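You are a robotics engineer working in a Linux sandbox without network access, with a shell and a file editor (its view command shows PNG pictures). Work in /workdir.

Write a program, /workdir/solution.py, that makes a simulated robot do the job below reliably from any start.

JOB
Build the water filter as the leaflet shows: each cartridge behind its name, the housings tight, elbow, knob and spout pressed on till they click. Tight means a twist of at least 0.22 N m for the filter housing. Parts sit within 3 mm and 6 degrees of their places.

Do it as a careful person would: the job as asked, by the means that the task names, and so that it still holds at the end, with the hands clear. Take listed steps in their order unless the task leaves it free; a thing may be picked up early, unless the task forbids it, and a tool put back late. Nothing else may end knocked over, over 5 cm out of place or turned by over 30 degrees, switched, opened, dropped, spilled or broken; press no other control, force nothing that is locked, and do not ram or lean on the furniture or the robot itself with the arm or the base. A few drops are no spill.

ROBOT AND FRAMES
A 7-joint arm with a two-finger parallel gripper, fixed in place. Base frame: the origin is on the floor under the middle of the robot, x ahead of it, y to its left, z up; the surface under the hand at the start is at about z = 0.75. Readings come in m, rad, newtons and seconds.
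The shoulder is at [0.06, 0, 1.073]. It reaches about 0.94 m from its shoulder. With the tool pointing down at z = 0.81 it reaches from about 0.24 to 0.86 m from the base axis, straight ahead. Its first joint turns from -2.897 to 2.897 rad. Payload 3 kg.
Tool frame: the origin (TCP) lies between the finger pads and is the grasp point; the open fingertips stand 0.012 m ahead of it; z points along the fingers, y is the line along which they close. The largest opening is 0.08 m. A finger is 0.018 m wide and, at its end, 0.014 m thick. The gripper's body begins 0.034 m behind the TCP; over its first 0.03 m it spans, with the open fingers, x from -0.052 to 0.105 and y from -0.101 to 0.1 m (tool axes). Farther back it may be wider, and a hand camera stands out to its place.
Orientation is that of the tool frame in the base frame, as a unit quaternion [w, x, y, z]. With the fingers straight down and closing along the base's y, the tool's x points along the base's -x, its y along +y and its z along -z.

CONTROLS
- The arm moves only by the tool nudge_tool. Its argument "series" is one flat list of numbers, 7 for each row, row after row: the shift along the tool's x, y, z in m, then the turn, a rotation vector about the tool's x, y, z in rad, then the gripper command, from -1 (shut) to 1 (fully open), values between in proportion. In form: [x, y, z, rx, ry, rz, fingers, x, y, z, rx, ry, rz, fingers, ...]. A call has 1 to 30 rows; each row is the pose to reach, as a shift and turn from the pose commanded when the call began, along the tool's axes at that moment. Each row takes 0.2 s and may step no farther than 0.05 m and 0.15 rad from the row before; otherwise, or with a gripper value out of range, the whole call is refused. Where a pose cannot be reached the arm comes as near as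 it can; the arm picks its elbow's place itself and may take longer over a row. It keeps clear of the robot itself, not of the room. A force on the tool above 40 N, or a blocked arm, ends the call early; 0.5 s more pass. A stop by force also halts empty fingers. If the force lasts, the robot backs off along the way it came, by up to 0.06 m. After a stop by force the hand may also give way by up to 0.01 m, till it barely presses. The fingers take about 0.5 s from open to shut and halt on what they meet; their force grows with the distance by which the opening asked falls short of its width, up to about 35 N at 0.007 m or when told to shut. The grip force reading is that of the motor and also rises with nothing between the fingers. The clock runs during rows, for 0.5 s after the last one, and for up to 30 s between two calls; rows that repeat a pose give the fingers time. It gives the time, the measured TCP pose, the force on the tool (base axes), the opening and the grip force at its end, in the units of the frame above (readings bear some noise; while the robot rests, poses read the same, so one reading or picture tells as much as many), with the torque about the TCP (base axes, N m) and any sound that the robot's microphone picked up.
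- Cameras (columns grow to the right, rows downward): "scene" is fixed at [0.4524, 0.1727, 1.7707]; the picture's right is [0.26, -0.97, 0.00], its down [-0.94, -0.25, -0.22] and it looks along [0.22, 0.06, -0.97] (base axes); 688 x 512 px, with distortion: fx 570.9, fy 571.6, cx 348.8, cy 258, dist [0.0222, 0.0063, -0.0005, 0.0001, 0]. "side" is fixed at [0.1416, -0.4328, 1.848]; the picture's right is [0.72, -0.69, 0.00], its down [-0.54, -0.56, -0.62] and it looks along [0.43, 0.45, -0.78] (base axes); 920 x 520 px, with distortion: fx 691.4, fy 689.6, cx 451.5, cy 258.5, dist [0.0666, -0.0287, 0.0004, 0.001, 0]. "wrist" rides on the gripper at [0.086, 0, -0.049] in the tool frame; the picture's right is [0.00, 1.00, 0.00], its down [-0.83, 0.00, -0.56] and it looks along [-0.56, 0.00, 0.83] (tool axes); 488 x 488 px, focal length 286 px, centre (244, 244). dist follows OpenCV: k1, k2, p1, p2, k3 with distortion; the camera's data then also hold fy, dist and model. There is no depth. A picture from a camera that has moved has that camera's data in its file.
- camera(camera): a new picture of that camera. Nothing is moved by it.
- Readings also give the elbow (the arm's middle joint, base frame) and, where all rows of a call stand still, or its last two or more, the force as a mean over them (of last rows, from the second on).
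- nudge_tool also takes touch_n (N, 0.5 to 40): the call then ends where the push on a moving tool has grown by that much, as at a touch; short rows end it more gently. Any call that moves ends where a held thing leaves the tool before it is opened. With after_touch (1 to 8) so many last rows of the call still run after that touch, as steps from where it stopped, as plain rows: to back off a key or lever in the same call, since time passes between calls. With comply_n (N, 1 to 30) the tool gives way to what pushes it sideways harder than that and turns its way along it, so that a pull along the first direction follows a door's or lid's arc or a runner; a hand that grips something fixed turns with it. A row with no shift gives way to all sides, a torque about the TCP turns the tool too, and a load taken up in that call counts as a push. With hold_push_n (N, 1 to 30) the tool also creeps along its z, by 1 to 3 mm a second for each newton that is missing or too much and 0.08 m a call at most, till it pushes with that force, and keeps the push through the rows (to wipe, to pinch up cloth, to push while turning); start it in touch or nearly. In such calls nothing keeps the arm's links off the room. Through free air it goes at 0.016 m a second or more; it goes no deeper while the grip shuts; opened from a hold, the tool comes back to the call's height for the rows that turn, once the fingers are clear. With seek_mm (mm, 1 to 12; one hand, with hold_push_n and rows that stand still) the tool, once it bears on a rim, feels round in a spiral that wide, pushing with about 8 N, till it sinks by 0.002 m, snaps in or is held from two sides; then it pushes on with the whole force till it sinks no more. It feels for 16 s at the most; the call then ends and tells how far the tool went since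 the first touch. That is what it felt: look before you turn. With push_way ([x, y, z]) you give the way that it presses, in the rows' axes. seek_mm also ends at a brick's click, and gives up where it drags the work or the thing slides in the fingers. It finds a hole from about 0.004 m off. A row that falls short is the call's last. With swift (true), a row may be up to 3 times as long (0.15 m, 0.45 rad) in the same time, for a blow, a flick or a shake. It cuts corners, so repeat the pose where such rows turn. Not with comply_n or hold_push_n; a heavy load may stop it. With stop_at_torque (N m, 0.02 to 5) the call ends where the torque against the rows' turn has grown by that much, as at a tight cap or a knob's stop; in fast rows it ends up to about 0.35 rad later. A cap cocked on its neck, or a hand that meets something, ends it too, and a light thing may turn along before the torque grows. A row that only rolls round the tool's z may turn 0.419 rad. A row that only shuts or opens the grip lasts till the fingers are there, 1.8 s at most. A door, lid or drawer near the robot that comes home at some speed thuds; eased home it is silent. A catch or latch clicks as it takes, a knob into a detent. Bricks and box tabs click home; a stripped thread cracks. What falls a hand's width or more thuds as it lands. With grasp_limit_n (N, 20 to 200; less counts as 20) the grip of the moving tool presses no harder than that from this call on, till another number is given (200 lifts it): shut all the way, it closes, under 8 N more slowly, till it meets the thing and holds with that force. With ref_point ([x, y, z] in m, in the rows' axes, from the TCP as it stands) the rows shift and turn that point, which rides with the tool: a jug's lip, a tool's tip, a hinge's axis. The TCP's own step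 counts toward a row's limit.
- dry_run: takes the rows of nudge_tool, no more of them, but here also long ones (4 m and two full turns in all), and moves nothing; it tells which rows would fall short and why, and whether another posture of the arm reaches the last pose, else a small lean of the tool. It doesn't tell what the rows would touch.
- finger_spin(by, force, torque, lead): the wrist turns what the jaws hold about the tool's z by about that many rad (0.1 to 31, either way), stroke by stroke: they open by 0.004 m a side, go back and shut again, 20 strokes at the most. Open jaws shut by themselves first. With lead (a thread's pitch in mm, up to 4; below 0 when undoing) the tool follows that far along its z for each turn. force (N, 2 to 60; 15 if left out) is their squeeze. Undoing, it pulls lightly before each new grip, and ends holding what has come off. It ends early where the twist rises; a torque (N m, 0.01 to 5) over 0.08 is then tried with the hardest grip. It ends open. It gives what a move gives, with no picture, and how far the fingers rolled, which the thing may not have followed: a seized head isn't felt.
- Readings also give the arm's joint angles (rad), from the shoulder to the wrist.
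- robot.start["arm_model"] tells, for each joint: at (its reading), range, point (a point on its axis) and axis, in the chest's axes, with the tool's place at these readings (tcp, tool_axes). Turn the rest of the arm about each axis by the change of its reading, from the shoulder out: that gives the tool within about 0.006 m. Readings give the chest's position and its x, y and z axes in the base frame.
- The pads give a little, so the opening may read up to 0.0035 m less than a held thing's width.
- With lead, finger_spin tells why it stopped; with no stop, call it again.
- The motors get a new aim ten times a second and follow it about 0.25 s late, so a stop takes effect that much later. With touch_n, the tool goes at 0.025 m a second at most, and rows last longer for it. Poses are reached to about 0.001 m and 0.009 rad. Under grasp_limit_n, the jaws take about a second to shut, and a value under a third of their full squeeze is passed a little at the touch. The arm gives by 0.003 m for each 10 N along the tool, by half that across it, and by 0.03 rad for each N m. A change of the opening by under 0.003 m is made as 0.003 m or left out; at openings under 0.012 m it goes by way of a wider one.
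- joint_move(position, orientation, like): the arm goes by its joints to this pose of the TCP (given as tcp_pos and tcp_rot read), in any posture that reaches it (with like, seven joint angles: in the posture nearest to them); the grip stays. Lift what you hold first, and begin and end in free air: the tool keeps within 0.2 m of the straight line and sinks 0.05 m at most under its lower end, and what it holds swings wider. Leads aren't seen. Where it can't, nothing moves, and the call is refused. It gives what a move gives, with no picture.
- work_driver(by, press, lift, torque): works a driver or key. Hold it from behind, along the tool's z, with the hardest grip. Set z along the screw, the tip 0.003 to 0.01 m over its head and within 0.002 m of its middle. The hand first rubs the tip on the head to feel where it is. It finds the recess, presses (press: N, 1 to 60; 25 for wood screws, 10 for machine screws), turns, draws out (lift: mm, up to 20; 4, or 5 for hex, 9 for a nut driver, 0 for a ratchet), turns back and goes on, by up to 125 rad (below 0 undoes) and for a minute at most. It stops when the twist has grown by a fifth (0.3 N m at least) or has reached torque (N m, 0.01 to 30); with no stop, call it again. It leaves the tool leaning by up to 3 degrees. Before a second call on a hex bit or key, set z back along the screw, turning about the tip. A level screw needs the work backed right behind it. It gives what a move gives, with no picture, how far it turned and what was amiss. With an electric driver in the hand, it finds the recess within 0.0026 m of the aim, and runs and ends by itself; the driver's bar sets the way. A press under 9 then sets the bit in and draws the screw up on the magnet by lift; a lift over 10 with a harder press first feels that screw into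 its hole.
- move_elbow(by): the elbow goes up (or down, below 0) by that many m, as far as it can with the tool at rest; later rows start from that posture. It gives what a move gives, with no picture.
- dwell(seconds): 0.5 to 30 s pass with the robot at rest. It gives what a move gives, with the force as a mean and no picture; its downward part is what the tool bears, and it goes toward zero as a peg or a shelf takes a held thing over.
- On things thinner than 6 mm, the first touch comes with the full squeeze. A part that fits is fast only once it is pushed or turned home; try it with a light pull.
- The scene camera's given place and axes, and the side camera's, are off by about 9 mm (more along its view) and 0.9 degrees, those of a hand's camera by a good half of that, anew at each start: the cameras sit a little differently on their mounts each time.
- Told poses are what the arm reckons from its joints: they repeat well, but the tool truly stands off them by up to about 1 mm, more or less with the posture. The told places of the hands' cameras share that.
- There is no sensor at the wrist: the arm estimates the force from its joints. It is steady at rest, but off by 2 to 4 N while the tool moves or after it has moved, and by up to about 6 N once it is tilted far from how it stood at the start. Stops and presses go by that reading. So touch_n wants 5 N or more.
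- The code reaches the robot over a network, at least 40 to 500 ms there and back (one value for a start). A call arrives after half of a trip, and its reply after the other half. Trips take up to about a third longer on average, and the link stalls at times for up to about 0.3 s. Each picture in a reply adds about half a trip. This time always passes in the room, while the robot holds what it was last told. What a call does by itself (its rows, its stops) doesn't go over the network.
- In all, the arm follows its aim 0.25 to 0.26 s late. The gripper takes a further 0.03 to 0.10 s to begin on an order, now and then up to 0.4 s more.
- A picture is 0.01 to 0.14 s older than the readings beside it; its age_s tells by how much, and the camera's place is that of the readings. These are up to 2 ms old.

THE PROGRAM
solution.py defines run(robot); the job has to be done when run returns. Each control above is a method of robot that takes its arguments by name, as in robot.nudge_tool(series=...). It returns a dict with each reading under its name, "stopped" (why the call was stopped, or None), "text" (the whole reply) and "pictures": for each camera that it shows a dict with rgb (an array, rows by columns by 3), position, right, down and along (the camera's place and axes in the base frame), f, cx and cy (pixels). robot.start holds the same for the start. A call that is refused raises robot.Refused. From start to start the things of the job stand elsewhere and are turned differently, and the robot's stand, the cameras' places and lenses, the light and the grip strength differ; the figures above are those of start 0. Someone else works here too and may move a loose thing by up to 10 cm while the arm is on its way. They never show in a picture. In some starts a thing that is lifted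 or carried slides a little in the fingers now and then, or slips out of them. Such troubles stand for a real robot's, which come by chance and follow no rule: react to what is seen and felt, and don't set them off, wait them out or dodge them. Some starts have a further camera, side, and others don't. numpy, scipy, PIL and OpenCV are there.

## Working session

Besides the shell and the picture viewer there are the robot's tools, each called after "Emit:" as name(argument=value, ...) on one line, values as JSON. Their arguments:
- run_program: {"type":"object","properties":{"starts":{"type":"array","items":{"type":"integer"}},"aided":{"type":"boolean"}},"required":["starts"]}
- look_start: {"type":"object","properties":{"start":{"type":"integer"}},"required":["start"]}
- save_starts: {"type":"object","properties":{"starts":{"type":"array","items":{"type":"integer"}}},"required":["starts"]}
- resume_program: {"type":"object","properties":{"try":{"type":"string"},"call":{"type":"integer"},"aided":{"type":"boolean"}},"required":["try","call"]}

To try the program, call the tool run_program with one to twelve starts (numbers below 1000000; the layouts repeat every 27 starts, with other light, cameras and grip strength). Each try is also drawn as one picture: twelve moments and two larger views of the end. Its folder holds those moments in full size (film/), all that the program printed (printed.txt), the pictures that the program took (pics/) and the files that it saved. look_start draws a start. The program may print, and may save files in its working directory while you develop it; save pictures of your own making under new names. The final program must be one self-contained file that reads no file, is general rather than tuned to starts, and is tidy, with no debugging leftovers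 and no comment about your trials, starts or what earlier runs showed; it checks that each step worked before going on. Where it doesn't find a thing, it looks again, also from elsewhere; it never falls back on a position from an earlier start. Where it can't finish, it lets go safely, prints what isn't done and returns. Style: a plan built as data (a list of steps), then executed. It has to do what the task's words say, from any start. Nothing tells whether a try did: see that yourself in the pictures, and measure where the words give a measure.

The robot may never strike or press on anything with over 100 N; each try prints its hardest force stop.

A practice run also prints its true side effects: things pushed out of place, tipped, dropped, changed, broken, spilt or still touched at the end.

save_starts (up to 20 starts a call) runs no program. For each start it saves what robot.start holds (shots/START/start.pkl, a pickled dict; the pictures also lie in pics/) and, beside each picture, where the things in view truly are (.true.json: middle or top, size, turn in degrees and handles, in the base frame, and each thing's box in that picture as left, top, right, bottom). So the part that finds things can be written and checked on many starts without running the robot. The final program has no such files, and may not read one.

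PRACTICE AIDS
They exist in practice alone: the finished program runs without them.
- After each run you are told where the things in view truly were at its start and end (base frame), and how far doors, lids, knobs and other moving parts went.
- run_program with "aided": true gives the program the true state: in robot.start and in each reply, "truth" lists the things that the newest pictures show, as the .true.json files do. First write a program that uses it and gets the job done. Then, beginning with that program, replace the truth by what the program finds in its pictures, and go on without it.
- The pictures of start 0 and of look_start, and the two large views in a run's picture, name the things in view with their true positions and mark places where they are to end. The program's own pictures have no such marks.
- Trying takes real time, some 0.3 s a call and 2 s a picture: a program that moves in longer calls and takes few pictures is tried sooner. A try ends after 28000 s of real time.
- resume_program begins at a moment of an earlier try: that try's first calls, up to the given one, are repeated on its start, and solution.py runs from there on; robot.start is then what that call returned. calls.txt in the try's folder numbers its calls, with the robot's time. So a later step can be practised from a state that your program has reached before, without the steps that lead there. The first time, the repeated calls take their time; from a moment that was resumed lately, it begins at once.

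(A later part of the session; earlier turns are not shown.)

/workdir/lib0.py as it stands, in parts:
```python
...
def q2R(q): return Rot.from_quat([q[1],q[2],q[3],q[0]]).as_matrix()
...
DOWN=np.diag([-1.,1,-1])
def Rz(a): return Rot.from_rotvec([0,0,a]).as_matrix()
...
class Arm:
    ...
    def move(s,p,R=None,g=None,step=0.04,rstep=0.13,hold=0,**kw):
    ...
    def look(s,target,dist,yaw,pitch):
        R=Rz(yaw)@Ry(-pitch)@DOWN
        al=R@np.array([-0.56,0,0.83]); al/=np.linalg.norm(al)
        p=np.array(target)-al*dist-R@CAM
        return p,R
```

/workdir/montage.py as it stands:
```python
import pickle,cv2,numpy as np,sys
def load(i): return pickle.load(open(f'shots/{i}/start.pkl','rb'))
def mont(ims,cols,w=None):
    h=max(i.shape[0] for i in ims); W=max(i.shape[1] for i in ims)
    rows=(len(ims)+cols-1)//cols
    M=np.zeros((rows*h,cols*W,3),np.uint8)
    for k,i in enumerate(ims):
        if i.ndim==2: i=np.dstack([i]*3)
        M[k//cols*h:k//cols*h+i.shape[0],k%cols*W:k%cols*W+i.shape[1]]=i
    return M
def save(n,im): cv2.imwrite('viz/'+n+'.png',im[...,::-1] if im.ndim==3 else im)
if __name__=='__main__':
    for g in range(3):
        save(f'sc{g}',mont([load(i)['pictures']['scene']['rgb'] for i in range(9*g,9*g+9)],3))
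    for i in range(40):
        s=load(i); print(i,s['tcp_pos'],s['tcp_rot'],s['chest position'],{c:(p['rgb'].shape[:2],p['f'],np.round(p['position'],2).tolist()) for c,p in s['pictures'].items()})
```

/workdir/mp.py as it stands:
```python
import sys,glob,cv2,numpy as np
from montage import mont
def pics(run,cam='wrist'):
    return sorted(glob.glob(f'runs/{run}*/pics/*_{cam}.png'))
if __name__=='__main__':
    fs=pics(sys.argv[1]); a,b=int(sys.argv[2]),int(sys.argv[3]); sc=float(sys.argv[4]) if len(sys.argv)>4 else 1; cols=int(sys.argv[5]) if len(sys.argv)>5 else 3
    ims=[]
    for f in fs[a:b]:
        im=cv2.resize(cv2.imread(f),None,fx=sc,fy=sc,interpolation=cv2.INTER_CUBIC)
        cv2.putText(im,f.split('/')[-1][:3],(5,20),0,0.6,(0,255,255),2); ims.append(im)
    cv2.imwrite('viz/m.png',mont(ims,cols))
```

View /workdir/viz/m.png

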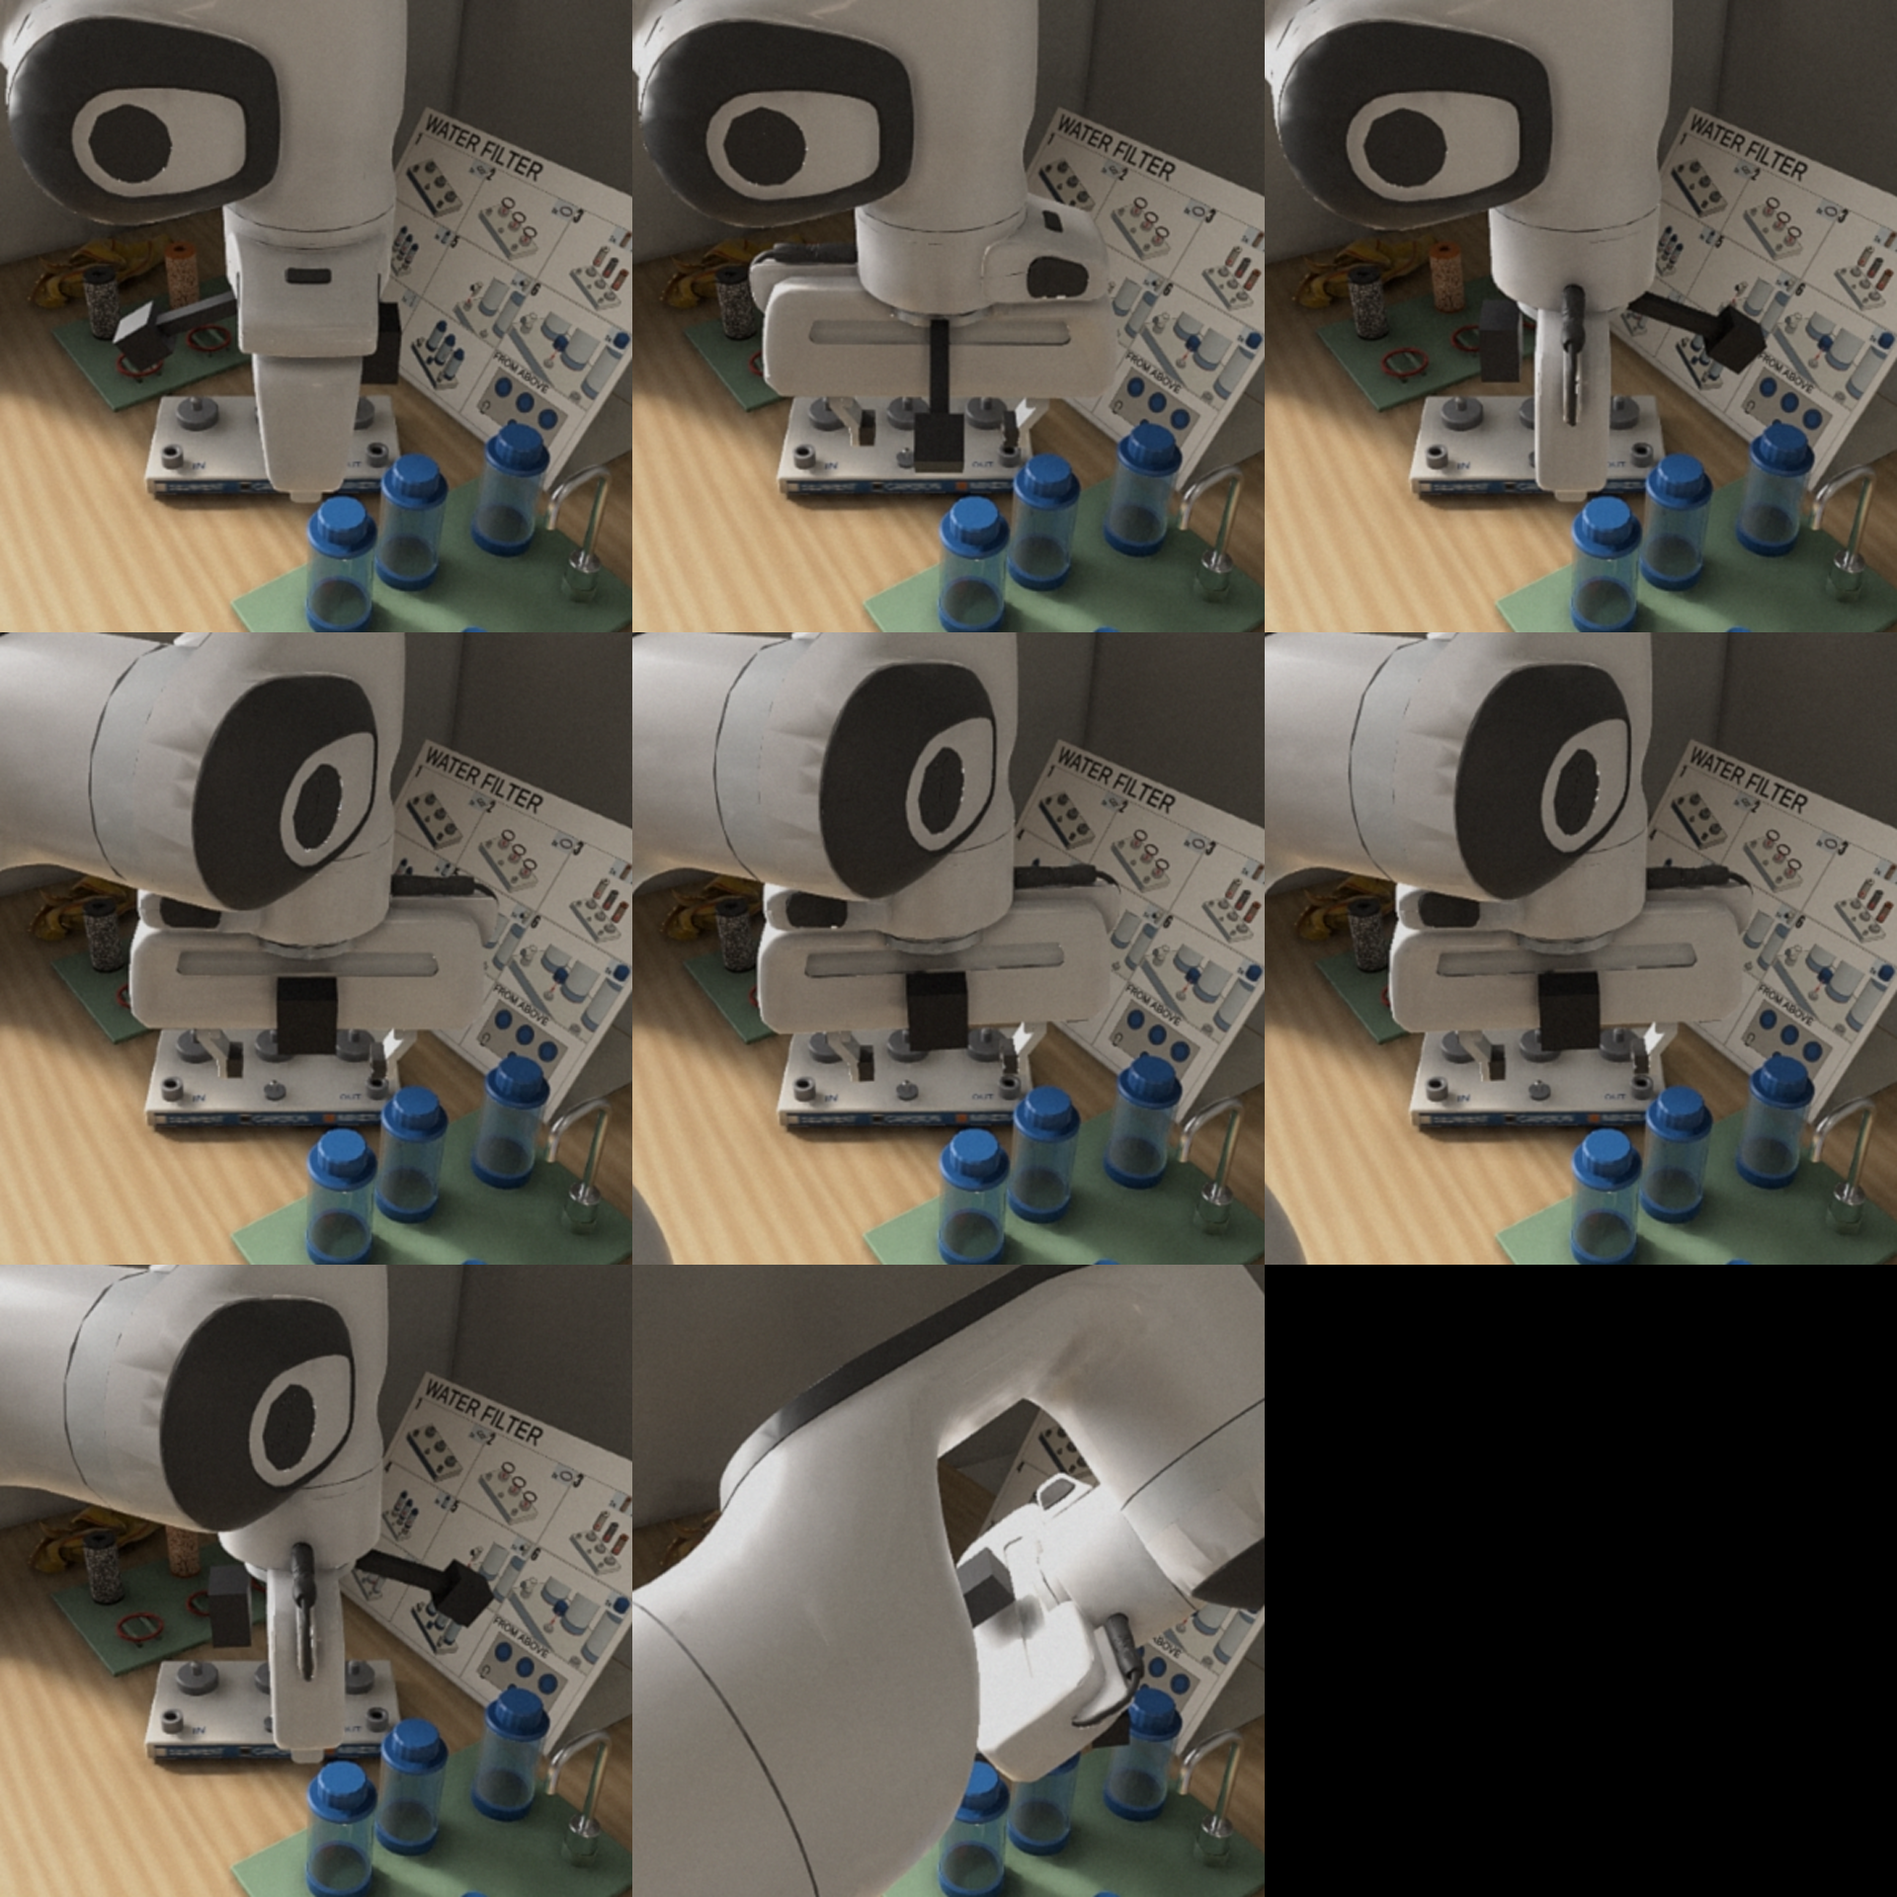

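```bash
cd /workdir; cat >> lib0.py <<'E'
def G(w): return float(np.clip(w/0.04-1,-1,1))
def brief(r,tag=''):
    extra=[l for l in r['text'].split('\n') if l.split(':')[0] not in ('time','tcp_pos','tcp_rot','wrist_force','torque','gripper_width','finger_force','joint angles','elbow','chest position','chest axes',"joints allow a turn about the tool's z of")]
    print(f"{tag} t={r['time']} p={r['tcp_pos']} F={r['wrist_force']} T={r['torque']} w={r['gripper_width']} ff={r['finger_force']} {r['stopped'] or ''} {extra or ''}")
def near(r,name,p):
    c=[t for t in r['truth'] if name in t['name']]
    return min(c,key=lambda t:np.linalg.norm(np.array(t['centre'][:2])-p[:2])) if c else None
def show(r,name,p):
    t=near(r,name,np.array(p)); print('   ',name,t and (t['centre'],t['size'],t['yaw'],t['tilt'],t['foot_top_z']))
    return t
def sync(a):
    a.p=np.array(a.last['tcp_pos']); a.R=q2R(a.last['tcp_rot'])
E
cat lib0.py > solution.py; cat >> solution.py <<'E'
def run(robot):
    a=Arm(robot); s=robot.start
    b=near(s,'filter base',np.zeros(2)); Rb=Rz(np.radians(b['yaw'])); cb=np.array([*b['centre'][:2],0.75])
    W=lambda x,y,z: cb+Rb@np.array([x,y,z])
    cam=lambda c='wrist': robot.camera(camera=c)
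    # ring across its diameter
    c=np.array([0.575,0.315,0.768]); R=Rz(np.pi/2)@DOWN
    a.move(c+[0,0,0.15],R); a.move(c+[0,0,0.05],g=G(0.072)); brief(a.move(c+[0,0,0.005],step=0.02),'at ring'); cam()
    for w in (0.061,0.058,0.055,0.052):
        r=a.move(a.p,g=G(w),hold=2); brief(r,f'w{w}'); show(r,'ring',c)
    cam()
    r=a.move(c+[0,0,0.10],step=0.02); brief(r,'lift'); show(cam(),'ring',c)
    t=W(-0.09,0.027,0.04)
    a.move(t+[0,0,0.08]); r=a.move(t+[0,0,0.03]); brief(r,'over'); show(cam(),'ring',t)
    r=a.move(t+[0,0,0.002],touch_n=6); brief(r,'down'); show(cam(),'ring',t)
    r=a.move(a.p,g=G(0.07),hold=2); brief(r,'open'); r=a.move(t+[0,0,0.06]); show(cam(),'ring',t)
    # ring by its wall
    c=np.array([0.673,0.318,0.768]); 
    a.move(a.p+[0,0,0.06]); a.move(c+[-0.027,0,0.15],g=G(0.016)); brief(a.move(c+[-0.027,0,0.0105],step=0.02),'at ring'); cam()
    r=a.move(a.p,g=-1,hold=2); brief(r,'shut'); show(r,'ring',c)
    r=a.move(a.p+[0,0,0.10],step=0.02); brief(r,'lift'); show(cam(),'ring',c); cam('side')
    t=W(0,0.027,0.04)
    a.move(t+[-0.027,0,0.08]); r=a.move(t+[-0.027,0,0.04]); brief(r,'over'); show(cam(),'ring',t)
    r=a.move(t+[-0.027,0,0.013],touch_n=6); brief(r,'down'); show(cam(),'ring',t)
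    r=a.move(a.p,g=G(0.014),hold=2); brief(r,'open'); r=a.move(t+[0,0,0.06]); show(cam(),'ring',t)
    # cartridge
    c=np.array([0.572,0.415,0.803]); R=Rz(0.3)@DOWN
    a.move(a.p+[0,0,0.12]); a.move(c+[0,0,0.15],R,g=G(0.065)); a.move(c+[0,0,0.028],step=0.02)
    r=a.move(a.p,g=-1,hold=2); brief(r,'shut'); show(r,'carbon',c)
    r=a.move(a.p+[0,0,0.12],step=0.02); brief(r,'lift'); show(cam(),'carbon',c)
    a.move(t+[0,0,0.14]); r=a.move(t+[0,0,0.073+0.025]); brief(r,'over'); show(cam(),'carbon',t)
    r=a.move(t+[0,0,0.065],touch_n=8); brief(r,'down'); show(cam(),'carbon',t); sync(a)
    r=a.move(a.p+[0,0,-0.01],touch_n=15); brief(r,'down2'); show(r,'carbon',t); sync(a)
    r=a.move(a.p,g=G(0.065),hold=2); brief(r,'open'); r=a.move(a.p+[0,0,0.12]); show(cam(),'carbon',t)
    # housing
    c=np.array([0.574,-0.128,0.822]); R=Rz(0.0)@DOWN
    a.move([*a.p[:2],1.05]); a.move(c+[0,0,0.2],R,g=G(0.065)); a.move(c+[0,0,0.058],step=0.02); cam()
    r=a.move(a.p,g=-1,hold=2); brief(r,'shut'); show(r,'filter housing',c)
    r=a.move(a.p+[0,0,0.16],step=0.02); brief(r,'lift'); show(cam(),'filter housing',c)
    a.move([*t[:2],a.p[2]]); r=a.move(t+[0,0,0.09+0.122+0.01]); brief(r,'over'); show(cam(),'filter housing',t)
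    r=a.move(t+[0,0,0.10],touch_n=8); brief(r,'down'); show(cam(),'filter housing',t); sync(a)
    r=robot.finger_spin(by=20,force=30,torque=0.35,lead=3); a.last=r; brief(r,'spin'); show(cam(),'filter housing',t); show(r,'base',t); sync(a)
    a.g=G(0.06)
    r=a.move(a.p+[0,0,0.1]); show(cam(),'filter housing',t); cam('side')
E
```

```text
(no output)
```

Emit:
run_program(starts=[1], aided=true)

```text
start 1: the program ran to its end; ended at 106 s after 67 calls; force stops 0; side effects: none; picture: runs/006_start1/film.png
truly, at the start (base frame, m): filter base middle [0.642, 0.096, 0.779], turned -32.0 degrees; seal ring middle [0.575, 0.315, 0.768], turned 92.0 degrees; sediment cartridge middle [0.785, 0.418, 0.803], turned 155.0 degrees; seal ring middle [0.673, 0.318, 0.768], turned 92.0 degrees; carbon cartridge middle [0.572, 0.415, 0.803], turned 92.0 degrees; seal ring middle [0.771, 0.321, 0.768], turned 92.0 degrees; mineral cartridge middle [0.689, 0.423, 0.803], turned 6.0 degrees; filter housing middle [0.574, -0.128, 0.822], turned -171.0 degrees; filter housing middle [0.658, -0.118, 0.822], turned 91.0 degrees; filter housing middle [0.763, -0.135, 0.822], turned 34.0 degrees; inlet elbow middle [0.549, -0.225, 0.78], turned -89.0 degrees; valve knob middle [0.648, -0.224, 0.768], turned 91.0 degrees; filter spout middle [0.744, -0.223, 0.844], turned -89.0 degrees; cartridge board middle [0.671, 0.366, 0.758], turned -88.0 degrees
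truly, at the end (base frame, m): filter base middle [0.648, 0.098, 0.779], turned -33.0 degrees; seal ring middle [0.573, 0.317, 0.768], turned 98.0 degrees; sediment cartridge middle [0.785, 0.418, 0.803], turned 155.0 degrees; seal ring middle [0.664, 0.121, 0.78], turned 88.0 degrees; carbon cartridge middle [0.663, 0.121, 0.837], turned 92.0 degrees; seal ring middle [0.771, 0.321, 0.768], turned 92.0 degrees; mineral cartridge middle [0.689, 0.423, 0.803], turned 6.0 degrees; filter housing middle [0.573, -0.138, 0.822], turned -167.0 degrees; filter housing middle [0.658, -0.118, 0.822], turned 91.0 degrees; filter housing middle [0.763, -0.135, 0.822], turned 34.0 degrees; inlet elbow middle [0.549, -0.225, 0.78], turned -89.0 degrees; valve knob middle [0.648, -0.224, 0.768], turned 91.0 degrees; filter spout middle [0.743, -0.224, 0.844], turned -89.0 degrees; filter leaflet middle [0.945, 0.097, 0.883], turned -90.0 degrees; cartridge board middle [0.671, 0.366, 0.758], turned -88.0 degrees; housing board middle [0.659, -0.166, 0.762], turned -89.0 degrees
 0.12, 0.853], [0.042, 0.042, 0.09], 93.0, 0, [0.808, 0.898])
down2 t=71.6 p=[0.66, 0.1208, 0.8818] F=[4.8, 1.2, 8.4] T=[0.11, -0.33, 0.24] w=0.0394 ff=41.6  
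    carbon ([0.661, 0.121, 0.848], [0.042, 0.042, 0.09], 93.0, 1, [0.803, 0.894])
open t=74.1 p=[0.6599, 0.1207, 0.8812] F=[1.0, -0.4, 0.0] T=[0.0, 0.1, 0.2] w=0.0654 ff=0.1  ['mean force: [1.09, -0.17, -0.02]']
    carbon ([0.663, 0.121, 0.837], [0.042, 0.042, 0.09], 92.0, 0, [0.792, 0.882])
shut t=85.7 p=[0.5704, -0.1291, 0.8775] F=[1.1, -0.1, -0.2] T=[0.04, 0.15, 0.19] w=0.0562 ff=41.7  ['mean force: [1.15, -0.11, -0.1]']
    filter housing ([0.574, -0.129, 0.822], [0.059, 0.058, 0.128], -171.0, 1, [0.758, 0.887])
STOP stopped in row 3: the held thing left the tool; the commanded pose is now the measured one
lift t=87.3 p=[0.5708, -0.1285, 0.9322] F=[1.1, 0.6, -0.3] T=[-0.02, 0.12, 0.03] w=0.0 ff=30.2 stopped in row 3: the held thing left the tool; the commanded pose is now the measured one ['stopped in row 3: the held thing left the tool; the commanded pose is now the measured one']
    filter housing ([0.573, -0.138, 0.822], [0.059, 0.058, 0.128], -167.0, 0, [0.758, 0.886])
over t=91.7 p=[0.6554, 0.1188, 1.0128] F=[0.4, 0.2, -0.6] T=[0.03, 0.06, 0.01] w=0.0 ff=30.2  
    filter housing ([0.658, -0.118, 0.822], [0.059, 0.058, 0.128], 91.0, 0, [0.758, 0.886])
STOP stopped in row 4: the force on the tool changed by as much as was asked; the commanded pose now lies on the row's line, as far along as the tool got
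down t=98.7 p=[0.6563, 0.1193, 0.8943] F=[0.9, -0.4, -0.5] T=[-0.03, 0.08, 0.14] w=0.0 ff=30.5 stopped in row 4: the force on the tool changed by as much as was asked; the commanded pose now lies on the row's line, as far along as the tool got ["stopped in row 4: the force on the tool changed by as much as was asked; the commanded pose now lies on the row's line, as far along as the tool got"]
    filter housing ([0.658, -0.118, 0.822], [0.059, 0.058, 0.128], 91.0, 0, [0.758, 0.886])
spin t=102.0 p=[0.6564, 0.1193, 0.8944] F=[1.2, -0.4, -0.8] T=[-0.03, 0.08, 0.14] w=0.0 ff=30.1 the jaws are shut, and hold nothing ['mean force: [1.27, -0.49, -0.83]', 'fingers rolled: 0.0', 'strokes: 0', 'stopped: the jaws are shut, and hold nothing']
    filter housing ([0.658, -0.118, 0.822], [0.059, 0.058, 0.128], 91.0, 0, [0.758, 0.886])
    base ([0.648, 0.098, 0.779], [0.27, 0.14, 0.058], -33.0, 0, [0.75, 0.808])
    filter housing ([0.658, -0.118, 0.822], [0.059, 0.058, 0.128], 91.0, 0, [0.758, 0.886])
```

```bash
cd /workdir; cut -c1-260 runs/006_start1/printed.txt | head -48; python3 mp.py 006 1 17 1 4
```

```text
at ring t=6.6 p=[0.5746, 0.3152, 0.773] F=[0.4, -0.7, -0.6] T=[-0.05, 0.04, 0.21] w=0.072 ff=0.0  
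w0.061 t=9.2 p=[0.5745, 0.3152, 0.7732] F=[0.7, -0.4, -0.7] T=[-0.11, 0.1, 0.11] w=0.061 ff=0.1  ['mean force: [0.56, -0.52, -0.66]']
    ring ([0.575, 0.315, 0.768], [0.058, 0.058, 0.004], 92.0, 0, [0.766, 0.77])
w0.058 t=10.8 p=[0.5745, 0.3151, 0.7732] F=[0.6, -0.4, -0.6] T=[-0.12, 0.09, 0.12] w=0.0579 ff=0.1  ['mean force: [0.6, -0.44, -0.66]']
    ring ([0.575, 0.315, 0.768], [0.058, 0.058, 0.004], 92.0, 0, [0.766, 0.77])
w0.055 t=12.4 p=[0.5745, 0.3151, 0.7732] F=[0.6, -0.4, -0.8] T=[-0.11, 0.08, 0.11] w=0.055 ff=1.1  ['mean force: [0.57, -0.46, -0.6]']
    ring ([0.575, 0.315, 0.768], [0.058, 0.058, 0.004], 92.0, 0, [0.766, 0.771])
w0.052 t=14.2 p=[0.5745, 0.3152, 0.7735] F=[0.5, -0.5, 0.3] T=[-0.1, 0.1, 0.11] w=0.0506 ff=2.1  ['mean force: [0.51, -0.49, -0.09]']
    ring ([0.575, 0.315, 0.768], [0.058, 0.058, 0.004], 92.0, 0, [0.766, 0.771])
lift t=17.1 p=[0.5745, 0.3144, 0.8677] F=[0.3, 0.6, -0.4] T=[-0.03, 0.01, 0.01] w=0.0501 ff=0.1  
    ring ([0.573, 0.317, 0.768], [0.058, 0.058, 0.004], 98.0, 0, [0.766, 0.77])
over t=21.0 p=[0.5803, 0.1667, 0.8198] F=[0.1, -0.6, 0.3] T=[-0.01, -0.01, 0.12] w=0.0531 ff=0.1  
    ring ([0.573, 0.317, 0.768], [0.058, 0.058, 0.004], 98.0, 0, [0.766, 0.77])
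down t=24.0 p=[0.5797, 0.1668, 0.7922] F=[0.8, 0.1, -0.7] T=[0.06, 0.12, 0.23] w=0.0531 ff=0.0  
    ring ([0.573, 0.317, 0.768], [0.058, 0.058, 0.004], 98.0, 0, [0.766, 0.77])
open t=26.3 p=[0.5796, 0.1667, 0.7923] F=[0.7, 0.2, -0.6] T=[0.05, 0.13, 0.23] w=0.0701 ff=0.1  ['mean force: [0.82, 0.22, -0.69]']
    ring ([0.573, 0.317, 0.768], [0.058, 0.058, 0.004], 98.0, 0, [0.766, 0.77])
at ring t=34.3 p=[0.6458, 0.318, 0.779] F=[0.9, 0.4, 0.5] T=[0.02, 0.18, 0.1] w=0.016 ff=0.1  
shut t=36.8 p=[0.6457, 0.318, 0.7787] F=[0.7, 0.5, 0.0] T=[-0.01, 0.15, 0.09] w=0.0048 ff=42.2  ['mean force: [0.87, 0.39, 0.32]']
    ring ([0.671, 0.318, 0.77], [0.058, 0.058, 0.004], 90.0, 5, [0.765, 0.775])
lift t=38.8 p=[0.6453, 0.3182, 0.878] F=[0.7, -0.6, -0.6] T=[0.1, 0.12, 0.05] w=0.0048 ff=41.8  
    ring ([0.671, 0.318, 0.87], [0.058, 0.058, 0.004], 90.0, 5, [0.865, 0.875])
over t=43.6 p=[0.6294, 0.1192, 0.8303] F=[1.3, 0.3, 1.0] T=[-0.01, 0.21, 0.01] w=0.0048 ff=41.9  
    ring ([0.655, 0.119, 0.821], [0.058, 0.058, 0.004], 90.0, 4, [0.816, 0.825])
STOP stopped in row 1: the force on the tool changed by as much as was asked; the commanded pose now lies on the row's line, as far along as the tool got
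down t=46.7 p=[0.6289, 0.1187, 0.8042] F=[0.0, 0.2, 0.7] T=[0.0, 0.13, 0.19] w=0.0048 ff=42.4 stopped in row 1: the force on the tool changed by as much as was asked; the commanded pose now lies on the row's line, as far along as the tool got ["stopped in row 
    ring ([0.654, 0.119, 0.795], [0.058, 0.058, 0.004], 90.0, 4, [0.79, 0.8])
open t=49.1 p=[0.6289, 0.1187, 0.8042] F=[1.0, 0.7, -0.2] T=[-0.03, 0.19, 0.13] w=0.0138 ff=0.1  ['mean force: [0.55, 0.52, 0.29]']
    ring ([0.664, 0.121, 0.78], [0.058, 0.058, 0.004], 88.0, 0, [0.778, 0.782])
shut t=60.1 p=[0.5711, 0.4153, 0.8304] F=[0.4, 0.2, 0.3] T=[-0.01, 0.01, 0.17] w=0.0394 ff=41.9  ['mean force: [0.32, 0.27, 0.22]']
    carbon ([0.572, 0.415, 0.803], [0.042, 0.042, 0.09], 92.0, 0, [0.758, 0.848])
lift t=62.4 p=[0.5717, 0.4151, 0.9501] F=[0.3, -0.2, -1.5] T=[0.07, 0.18, 0.0] w=0.0394 ff=42.4  
    carbon ([0.572, 0.415, 0.916], [0.042, 0.042, 0.09], 93.0, 0, [0.871, 0.961])
over t=67.2 p=[0.6565, 0.1198, 0.8881] F=[1.1, 0.3, -0.6] T=[0.01, 0.11, 0.19] w=0.0394 ff=42.6  
    carbon ([0.657, 0.12, 0.854], [0.042, 0.042, 0.09], 93.0, 0, [0.809, 0.899])
STOP stopped in row 1: the force on the tool changed by as much as was asked; the commanded pose now lies on the row's line, as far along as the tool got
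down t=69.5 p=[0.6569, 0.1197, 0.8867] F=[0.8, -0.4, 0.9] T=[0.07, 0.08, 0.18] w=0.0394 ff=41.9 stopped in row 1: the force on the tool changed by as much as was asked; the commanded pose now lies on the row's line, as far along as the tool got ["stopped in ro
    carbon ([0.657, 0.12, 0.853], [0.042, 0.042, 0.09], 93.0, 0, [0.808, 0.898])
down2 t=71.6 p=[0.66, 0.1208, 0.8818] F=[4.8, 1.2, 8.4] T=[0.11, -0.33, 0.24] w=0.0394 ff=41.6  
    carbon ([0.661, 0.121, 0.848], [0.042, 0.042, 0.09], 93.0, 1, [0.803, 0.894])
open t=74.1 p=[0.6599, 0.1207, 0.8812] F=[1.0, -0.4, 0.0] T=[0.0, 0.1, 0.2] w=0.0654 ff=0.1  ['mean force: [1.09, -0.17, -0.02]']
    carbon ([0.663, 0.121, 0.837], [0.042, 0.042, 0.09], 92.0, 0, [0.792, 0.882])
shut t=85.7 p=[0.5704, -0.1291, 0.8775] F=[1.1, -0.1, -0.2] T=[0.04, 0.15, 0.19] w=0.0562 ff=41.7  ['mean force: [1.15, -0.11, -0.1]']
    filter housing ([0.574, -0.129, 0.822], [0.059, 0.058, 0.128], -171.0, 1, [0.758, 0.887])
STOP stopped in row 3: the held thing left the tool; the commanded pose is now the measured one
lift t=87.3 p=[0.5708, -0.1285, 0.9322] F=[1.1, 0.6, -0.3] T=[-0.02, 0.12, 0.03] w=0.0 ff=30.2 stopped in row 3: the held thing left the tool; the commanded pose is now the measured one ['stopped in row 3: the held thing left the tool; the commanded pose is no
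    filter housing ([0.573, -0.138, 0.822], [0.059, 0.058, 0.128], -167.0, 0, [0.758, 0.886])
over t=91.7 p=[0.6554, 0.1188, 1.0128] F=[0.4, 0.2, -0.6] T=[0.03, 0.06, 0.01] w=0.0 ff=30.2  
```

View /workdir/viz/m.png

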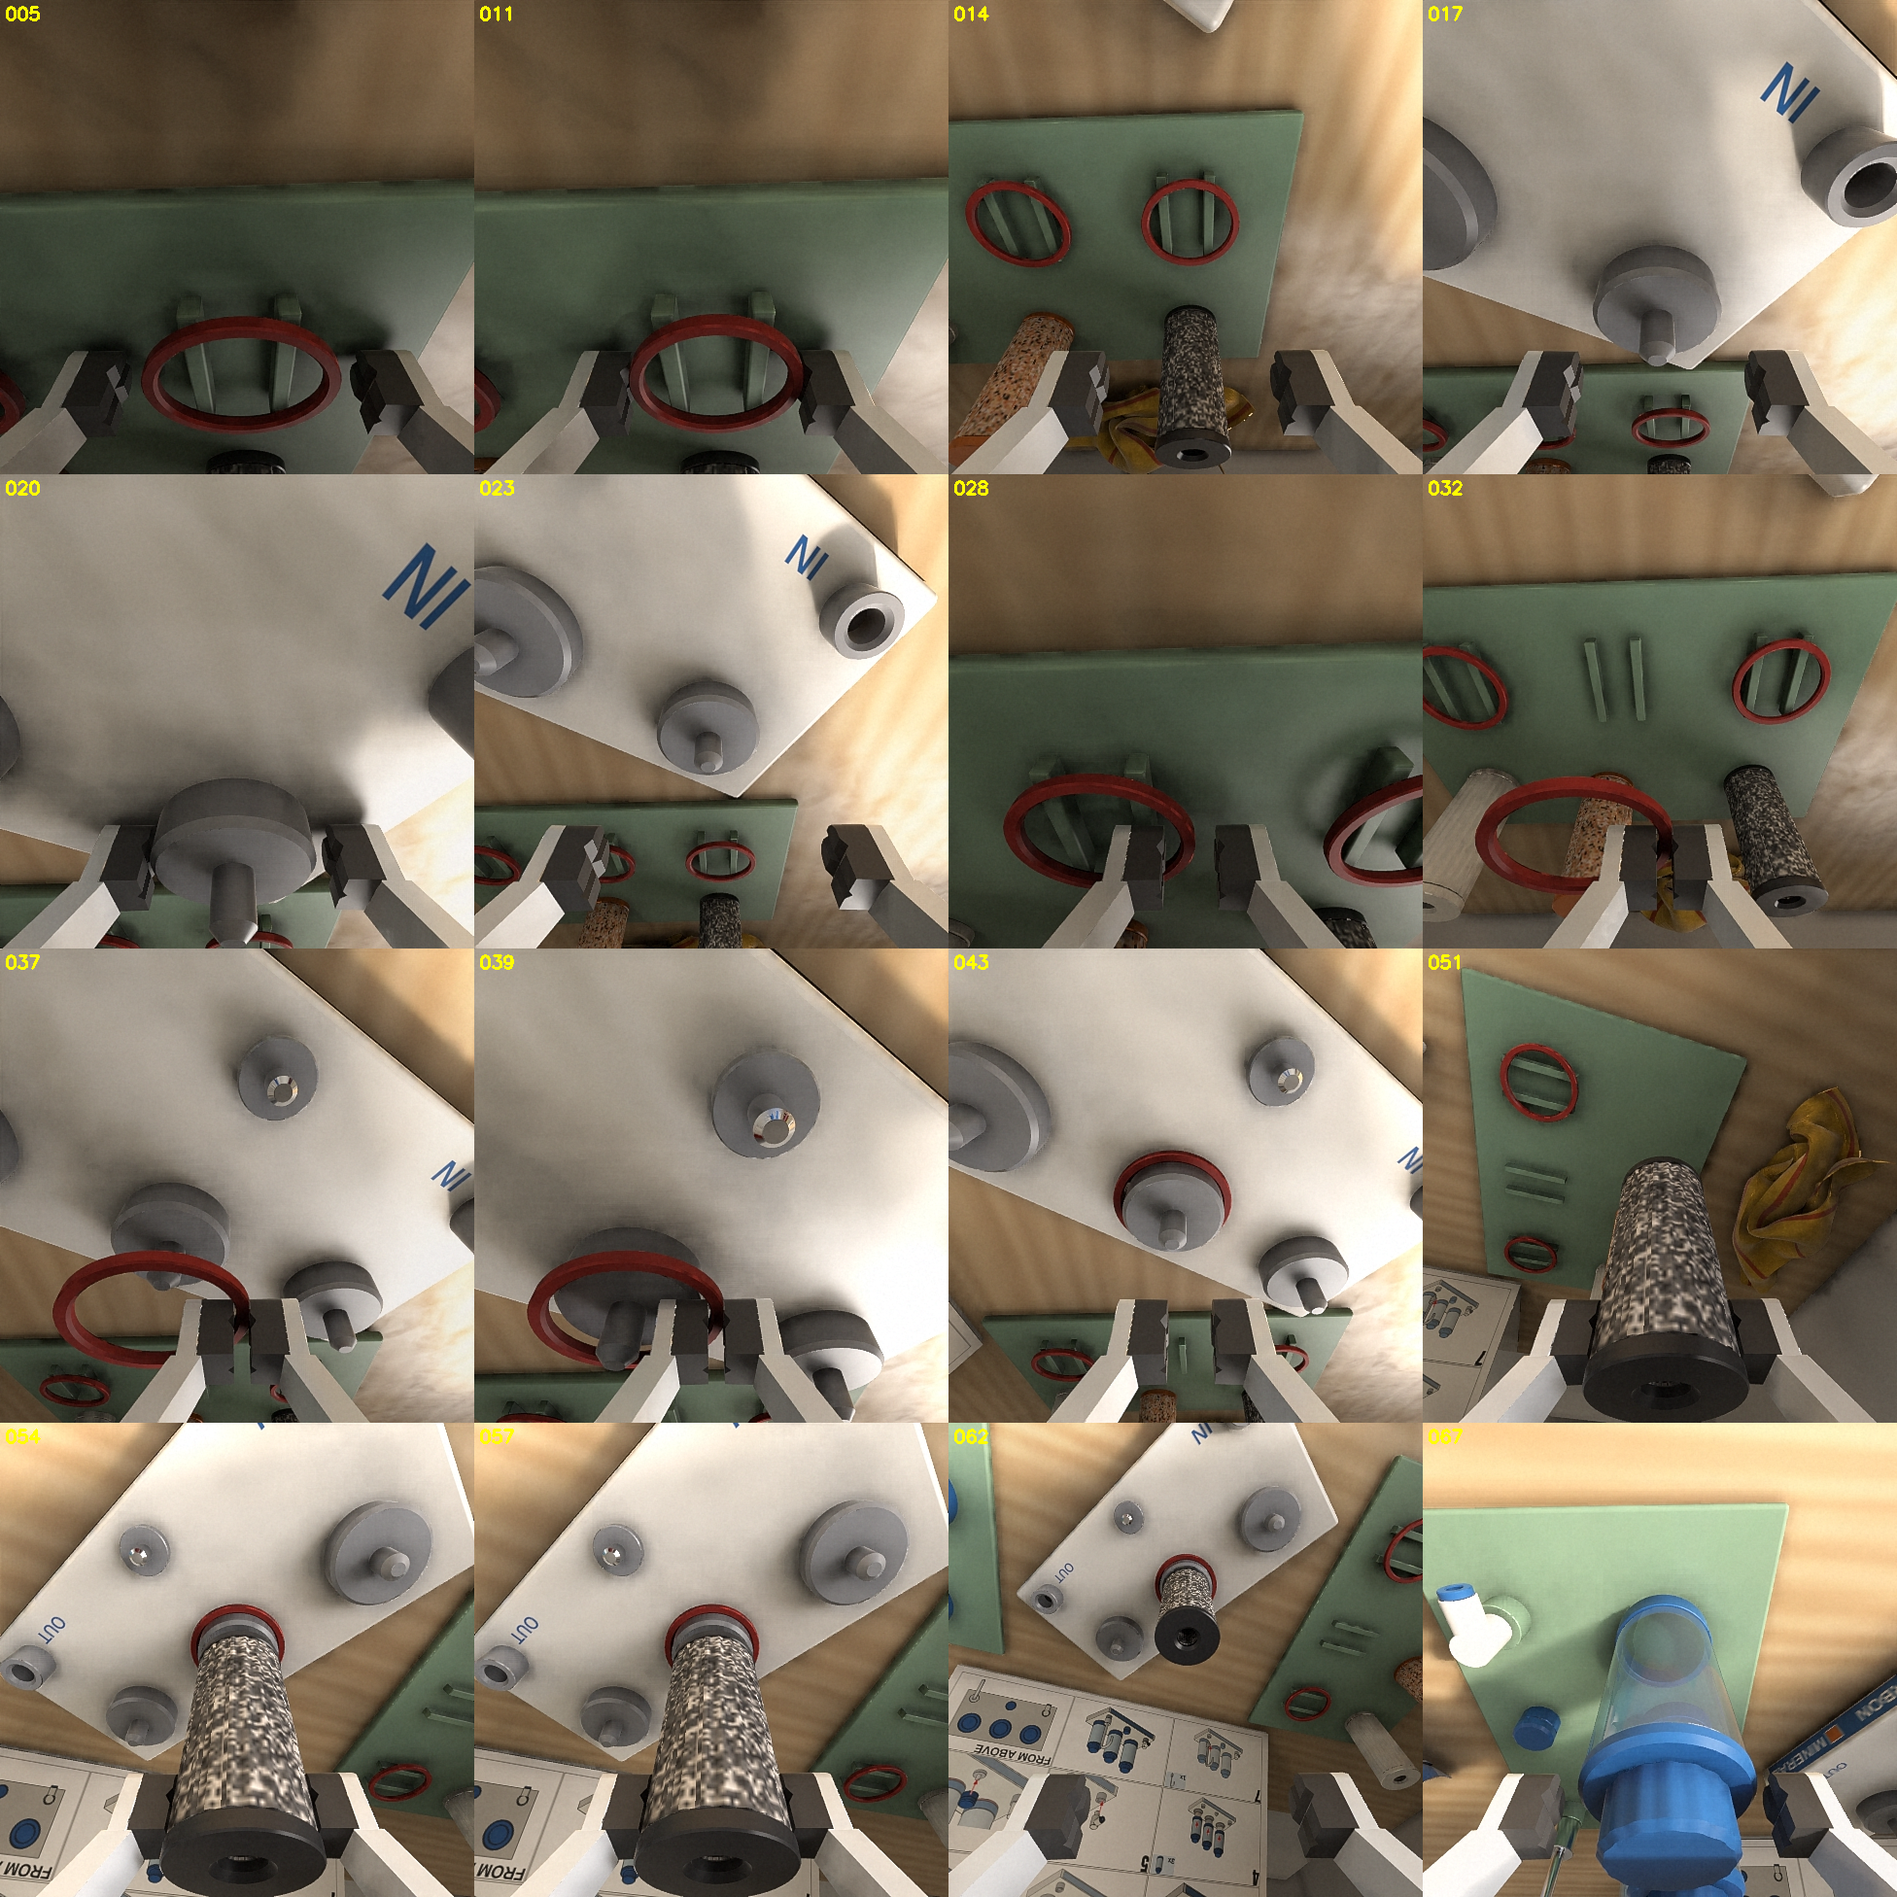

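```bash
cd /workdir; cat lib0.py > solution.py; cat >> solution.py <<'E'
def run(robot):
    a=Arm(robot); s=robot.start
    T={t['name']:np.array(t['centre']) for t in s['truth']}
    print(s['truth'])
    def shot(t,d,yaw,pitch):
        az=np.arctan2(t[1],t[0]-0.06)
        p,R=a.look(t,d,az+yaw,pitch)
        if np.linalg.norm(p-a.p)>0.02:
            a.move([a.p[0],a.p[1],max(a.p[2],p[2],0.97)])
            a.move([p[0],p[1],a.p[2]],Rz(az+0.8)@DOWN)
            a.move(a.p,R)
        r=a.move(p,R,hold=1)
        brief(r); return robot.camera(camera='wrist')
    b=T['filter base']
    Rb=Rz(np.radians(141))
    for yaw,pitch,d,x in ((0,-0.3,0.24,0),(1.57,0,0.2,0),(3.1,0,0.22,0),(-1.4,0,0.2,0),(0,0.3,0.15,0.09),(1.0,-0.3,0.15,-0.09),(-1.2,0.3,0.15,0.06)):
        shot(b+Rb@[x,0,0],d,yaw,pitch)
    e=T['inlet elbow']
    for yaw,pitch,d in ((0,-0.5,0.13),(0,0.2,0.14),(1.2,0,0.15),(2.5,-0.2,0.17)): shot(e,d,yaw,pitch)
    e=T['filter spout']
    for yaw,pitch,d in ((0,-0.2,0.2),(0,0.3,0.17),(1.4,0,0.19),(-1.3,0,0.22)): shot(e,d,yaw,pitch)
    e=T['valve knob']
    for yaw,pitch,d in ((0,0.3,0.14),(1.4,0.2,0.16)): shot(e,d,yaw,pitch)
    e=np.array([0.354,-0.408,0.84])
    for yaw,pitch,d in ((0,0.5,0.22),(-1.2,0.3,0.22)): shot(e,d,yaw,pitch)
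    e=T['carbon cartridge']+[0,0,0.02]
    for yaw,pitch,d in ((0,0.4,0.17),(-1.2,0.0,0.18)): shot(e,d,yaw,pitch)
    shot(np.array([0.678,-0.099,0.768]),0.15,0.7,0)
E
```

```text
(no output)
```

Emit:
run_program(starts=[14], aided=true)

```text
start 14: the program ran to its end; ended at 199 s after 104 calls; force stops 2, the hardest at 40 N; side effects: none; picture: runs/007_start14/film.png
truly, at the start (base frame, m): filter base middle [0.609, -0.297, 0.779], turned 141.0 degrees; seal ring middle [0.678, -0.099, 0.768], turned 50.0 degrees; sediment cartridge middle [0.888, -0.127, 0.803], turned 0.0 degrees; seal ring middle [0.754, -0.162, 0.768], turned 50.0 degrees; carbon cartridge middle [0.742, -0.022, 0.803], turned 50.0 degrees; seal ring middle [0.829, -0.225, 0.768], turned 50.0 degrees; mineral cartridge middle [0.818, -0.085, 0.803], turned 50.0 degrees; filter housing middle [0.354, -0.408, 0.822], turned 52.0 degrees; filter housing middle [0.431, -0.469, 0.822], turned 52.0 degrees; filter housing middle [0.524, -0.523, 0.822], turned -165.0 degrees; inlet elbow middle [0.28, -0.471, 0.767], turned 174.0 degrees; valve knob middle [0.357, -0.545, 0.768], turned 52.0 degrees; filter spout middle [0.446, -0.628, 0.763], turned -87.0 degrees
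truly, at the end (base frame, m): filter base middle [0.609, -0.297, 0.779], turned 141.0 degrees; seal ring middle [0.678, -0.099, 0.768], turned 50.0 degrees; sediment cartridge middle [0.888, -0.127, 0.803], turned 0.0 degrees; seal ring middle [0.754, -0.162, 0.768], turned 50.0 degrees; carbon cartridge middle [0.742, -0.022, 0.803], turned 50.0 degrees; seal ring middle [0.829, -0.225, 0.768], turned 50.0 degrees; mineral cartridge middle [0.818, -0.085, 0.803], turned 50.0 degrees; filter housing middle [0.277, -0.369, 0.783], turned 82.0 degrees; filter housing middle [0.432, -0.469, 0.822], turned 52.0 degrees; filter housing middle [0.524, -0.523, 0.822], turned -165.0 degrees; inlet elbow middle [0.28, -0.471, 0.767], turned 174.0 degrees; valve knob middle [0.357, -0.545, 0.768], turned 52.0 degrees; filter spout middle [0.446, -0.628, 0.763], turned -97.0 degrees; cartridge board middle [0.784, -0.125, 0.758], turned -130.0 degrees; napkin middle [0.905, 0.033, 0.77], its own corners [[0.908, 0.001, 0.751], [0.807, 0.092, 0.77], [0.861, 0.104, 0.814], [1.019, -0.052, 0.756]], 21% lying open; filter leaflet middle [0.815, -0.526, 0.883], turned -134.0 degrees
t at 40 N (the readings are from after the stop); the commanded pose is now the measured one ['stops so far: 1, the hardest at 40 N', 'stopped in row 5: the force on the tool passed its limit at 40 N (the readings are from after the stop); the commanded pose is now the measured one']
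 t=90.6 p=[0.2811, -0.471, 0.8442] F=[-1.7, -0.9, 8.6] T=[0.75, 0.04, 0.32] w=0.0801 ff=0.1  ['stops so far: 1, the hardest at 40 N']
 t=94.7 p=[0.2822, -0.4624, 0.8585] F=[-0.6, 0.8, 0.7] T=[-0.16, -0.11, -0.17] w=0.0801 ff=0.1  ['stops so far: 1, the hardest at 40 N']
 t=104.5 p=[0.4451, -0.6259, 0.8814] F=[-1.9, -1.1, 0.0] T=[0.19, -0.19, -0.04] w=0.0801 ff=0.1  ['stops so far: 1, the hardest at 40 N']
 t=113.1 p=[0.4271, -0.5973, 0.8473] F=[-0.5, 0.7, 1.8] T=[-0.05, 0.0, -0.13] w=0.0801 ff=0.0  ['stops so far: 1, the hardest at 40 N']
 t=121.5 p=[0.427, -0.636, 0.8709] F=[0.0, -0.4, 0.1] T=[0.06, 0.09, -0.01] w=0.0801 ff=0.1  ['stops so far: 1, the hardest at 40 N']
 t=131.5 p=[0.4719, -0.6011, 0.8954] F=[0.3, -0.5, 0.4] T=[0.18, 0.04, -0.01] w=0.0801 ff=0.1  ['stops so far: 1, the hardest at 40 N']
STOP stopped in row 5: the force on the tool passed its limit at 40 N (the readings are from after the stop); the commanded pose is now the measured one
 t=141.9 p=[0.3519, -0.5345, 0.8571] F=[-0.7, 2.4, 0.5] T=[-0.04, -0.05, -0.03] w=0.0801 ff=0.1 stopped in row 5: the force on the tool passed its limit at 40 N (the readings are from after the stop); the commanded pose is now the measured one ['stops so far: 2, the hardest at 40 N', 'stopped in row 5: the force on the tool passed its limit at 40 N (the readings are from after the stop); the commanded pose is now the measured one']
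 t=150.1 p=[0.3378, -0.5516, 0.849] F=[0.0, -0.3, 1.6] T=[0.04, 0.05, -0.08] w=0.0801 ff=0.2  ['stops so far: 2, the hardest at 40 N']
 t=158.4 p=[0.2985, -0.3291, 0.9396] F=[-0.1, 0.8, 0.5] T=[0.01, 0.05, -0.07] w=0.0801 ff=0.0  ['stops so far: 2, the hardest at 40 N']
 t=168.2 p=[0.3959, -0.3455, 0.9555] F=[1.4, 0.4, 0.1] T=[0.12, 0.22, -0.15] w=0.0801 ff=0.0  ['stops so far: 2, the hardest at 40 N']
 t=179.2 p=[0.6997, -0.0216, 0.9004] F=[1.3, -0.3, 1.2] T=[-0.01, 0.34, 0.04] w=0.0801 ff=0.2  ['stops so far: 2, the hardest at 40 N']
 t=189.1 p=[0.7386, -0.0099, 0.9198] F=[0.5, 0.9, -1.5] T=[0.0, 0.05, -0.05] w=0.0801 ff=0.0  ['stops so far: 2, the hardest at 40 N']
 t=198.2 p=[0.681, -0.0993, 0.8399] F=[0.5, -0.5, 0.8] T=[0.06, 0.08, 0.01] w=0.0801 ff=0.1  ['stops so far: 2, the hardest at 40 N']
```

```bash
cd /workdir; python3 mp.py 007 8 24 1 4
```

```text
(no output)
```

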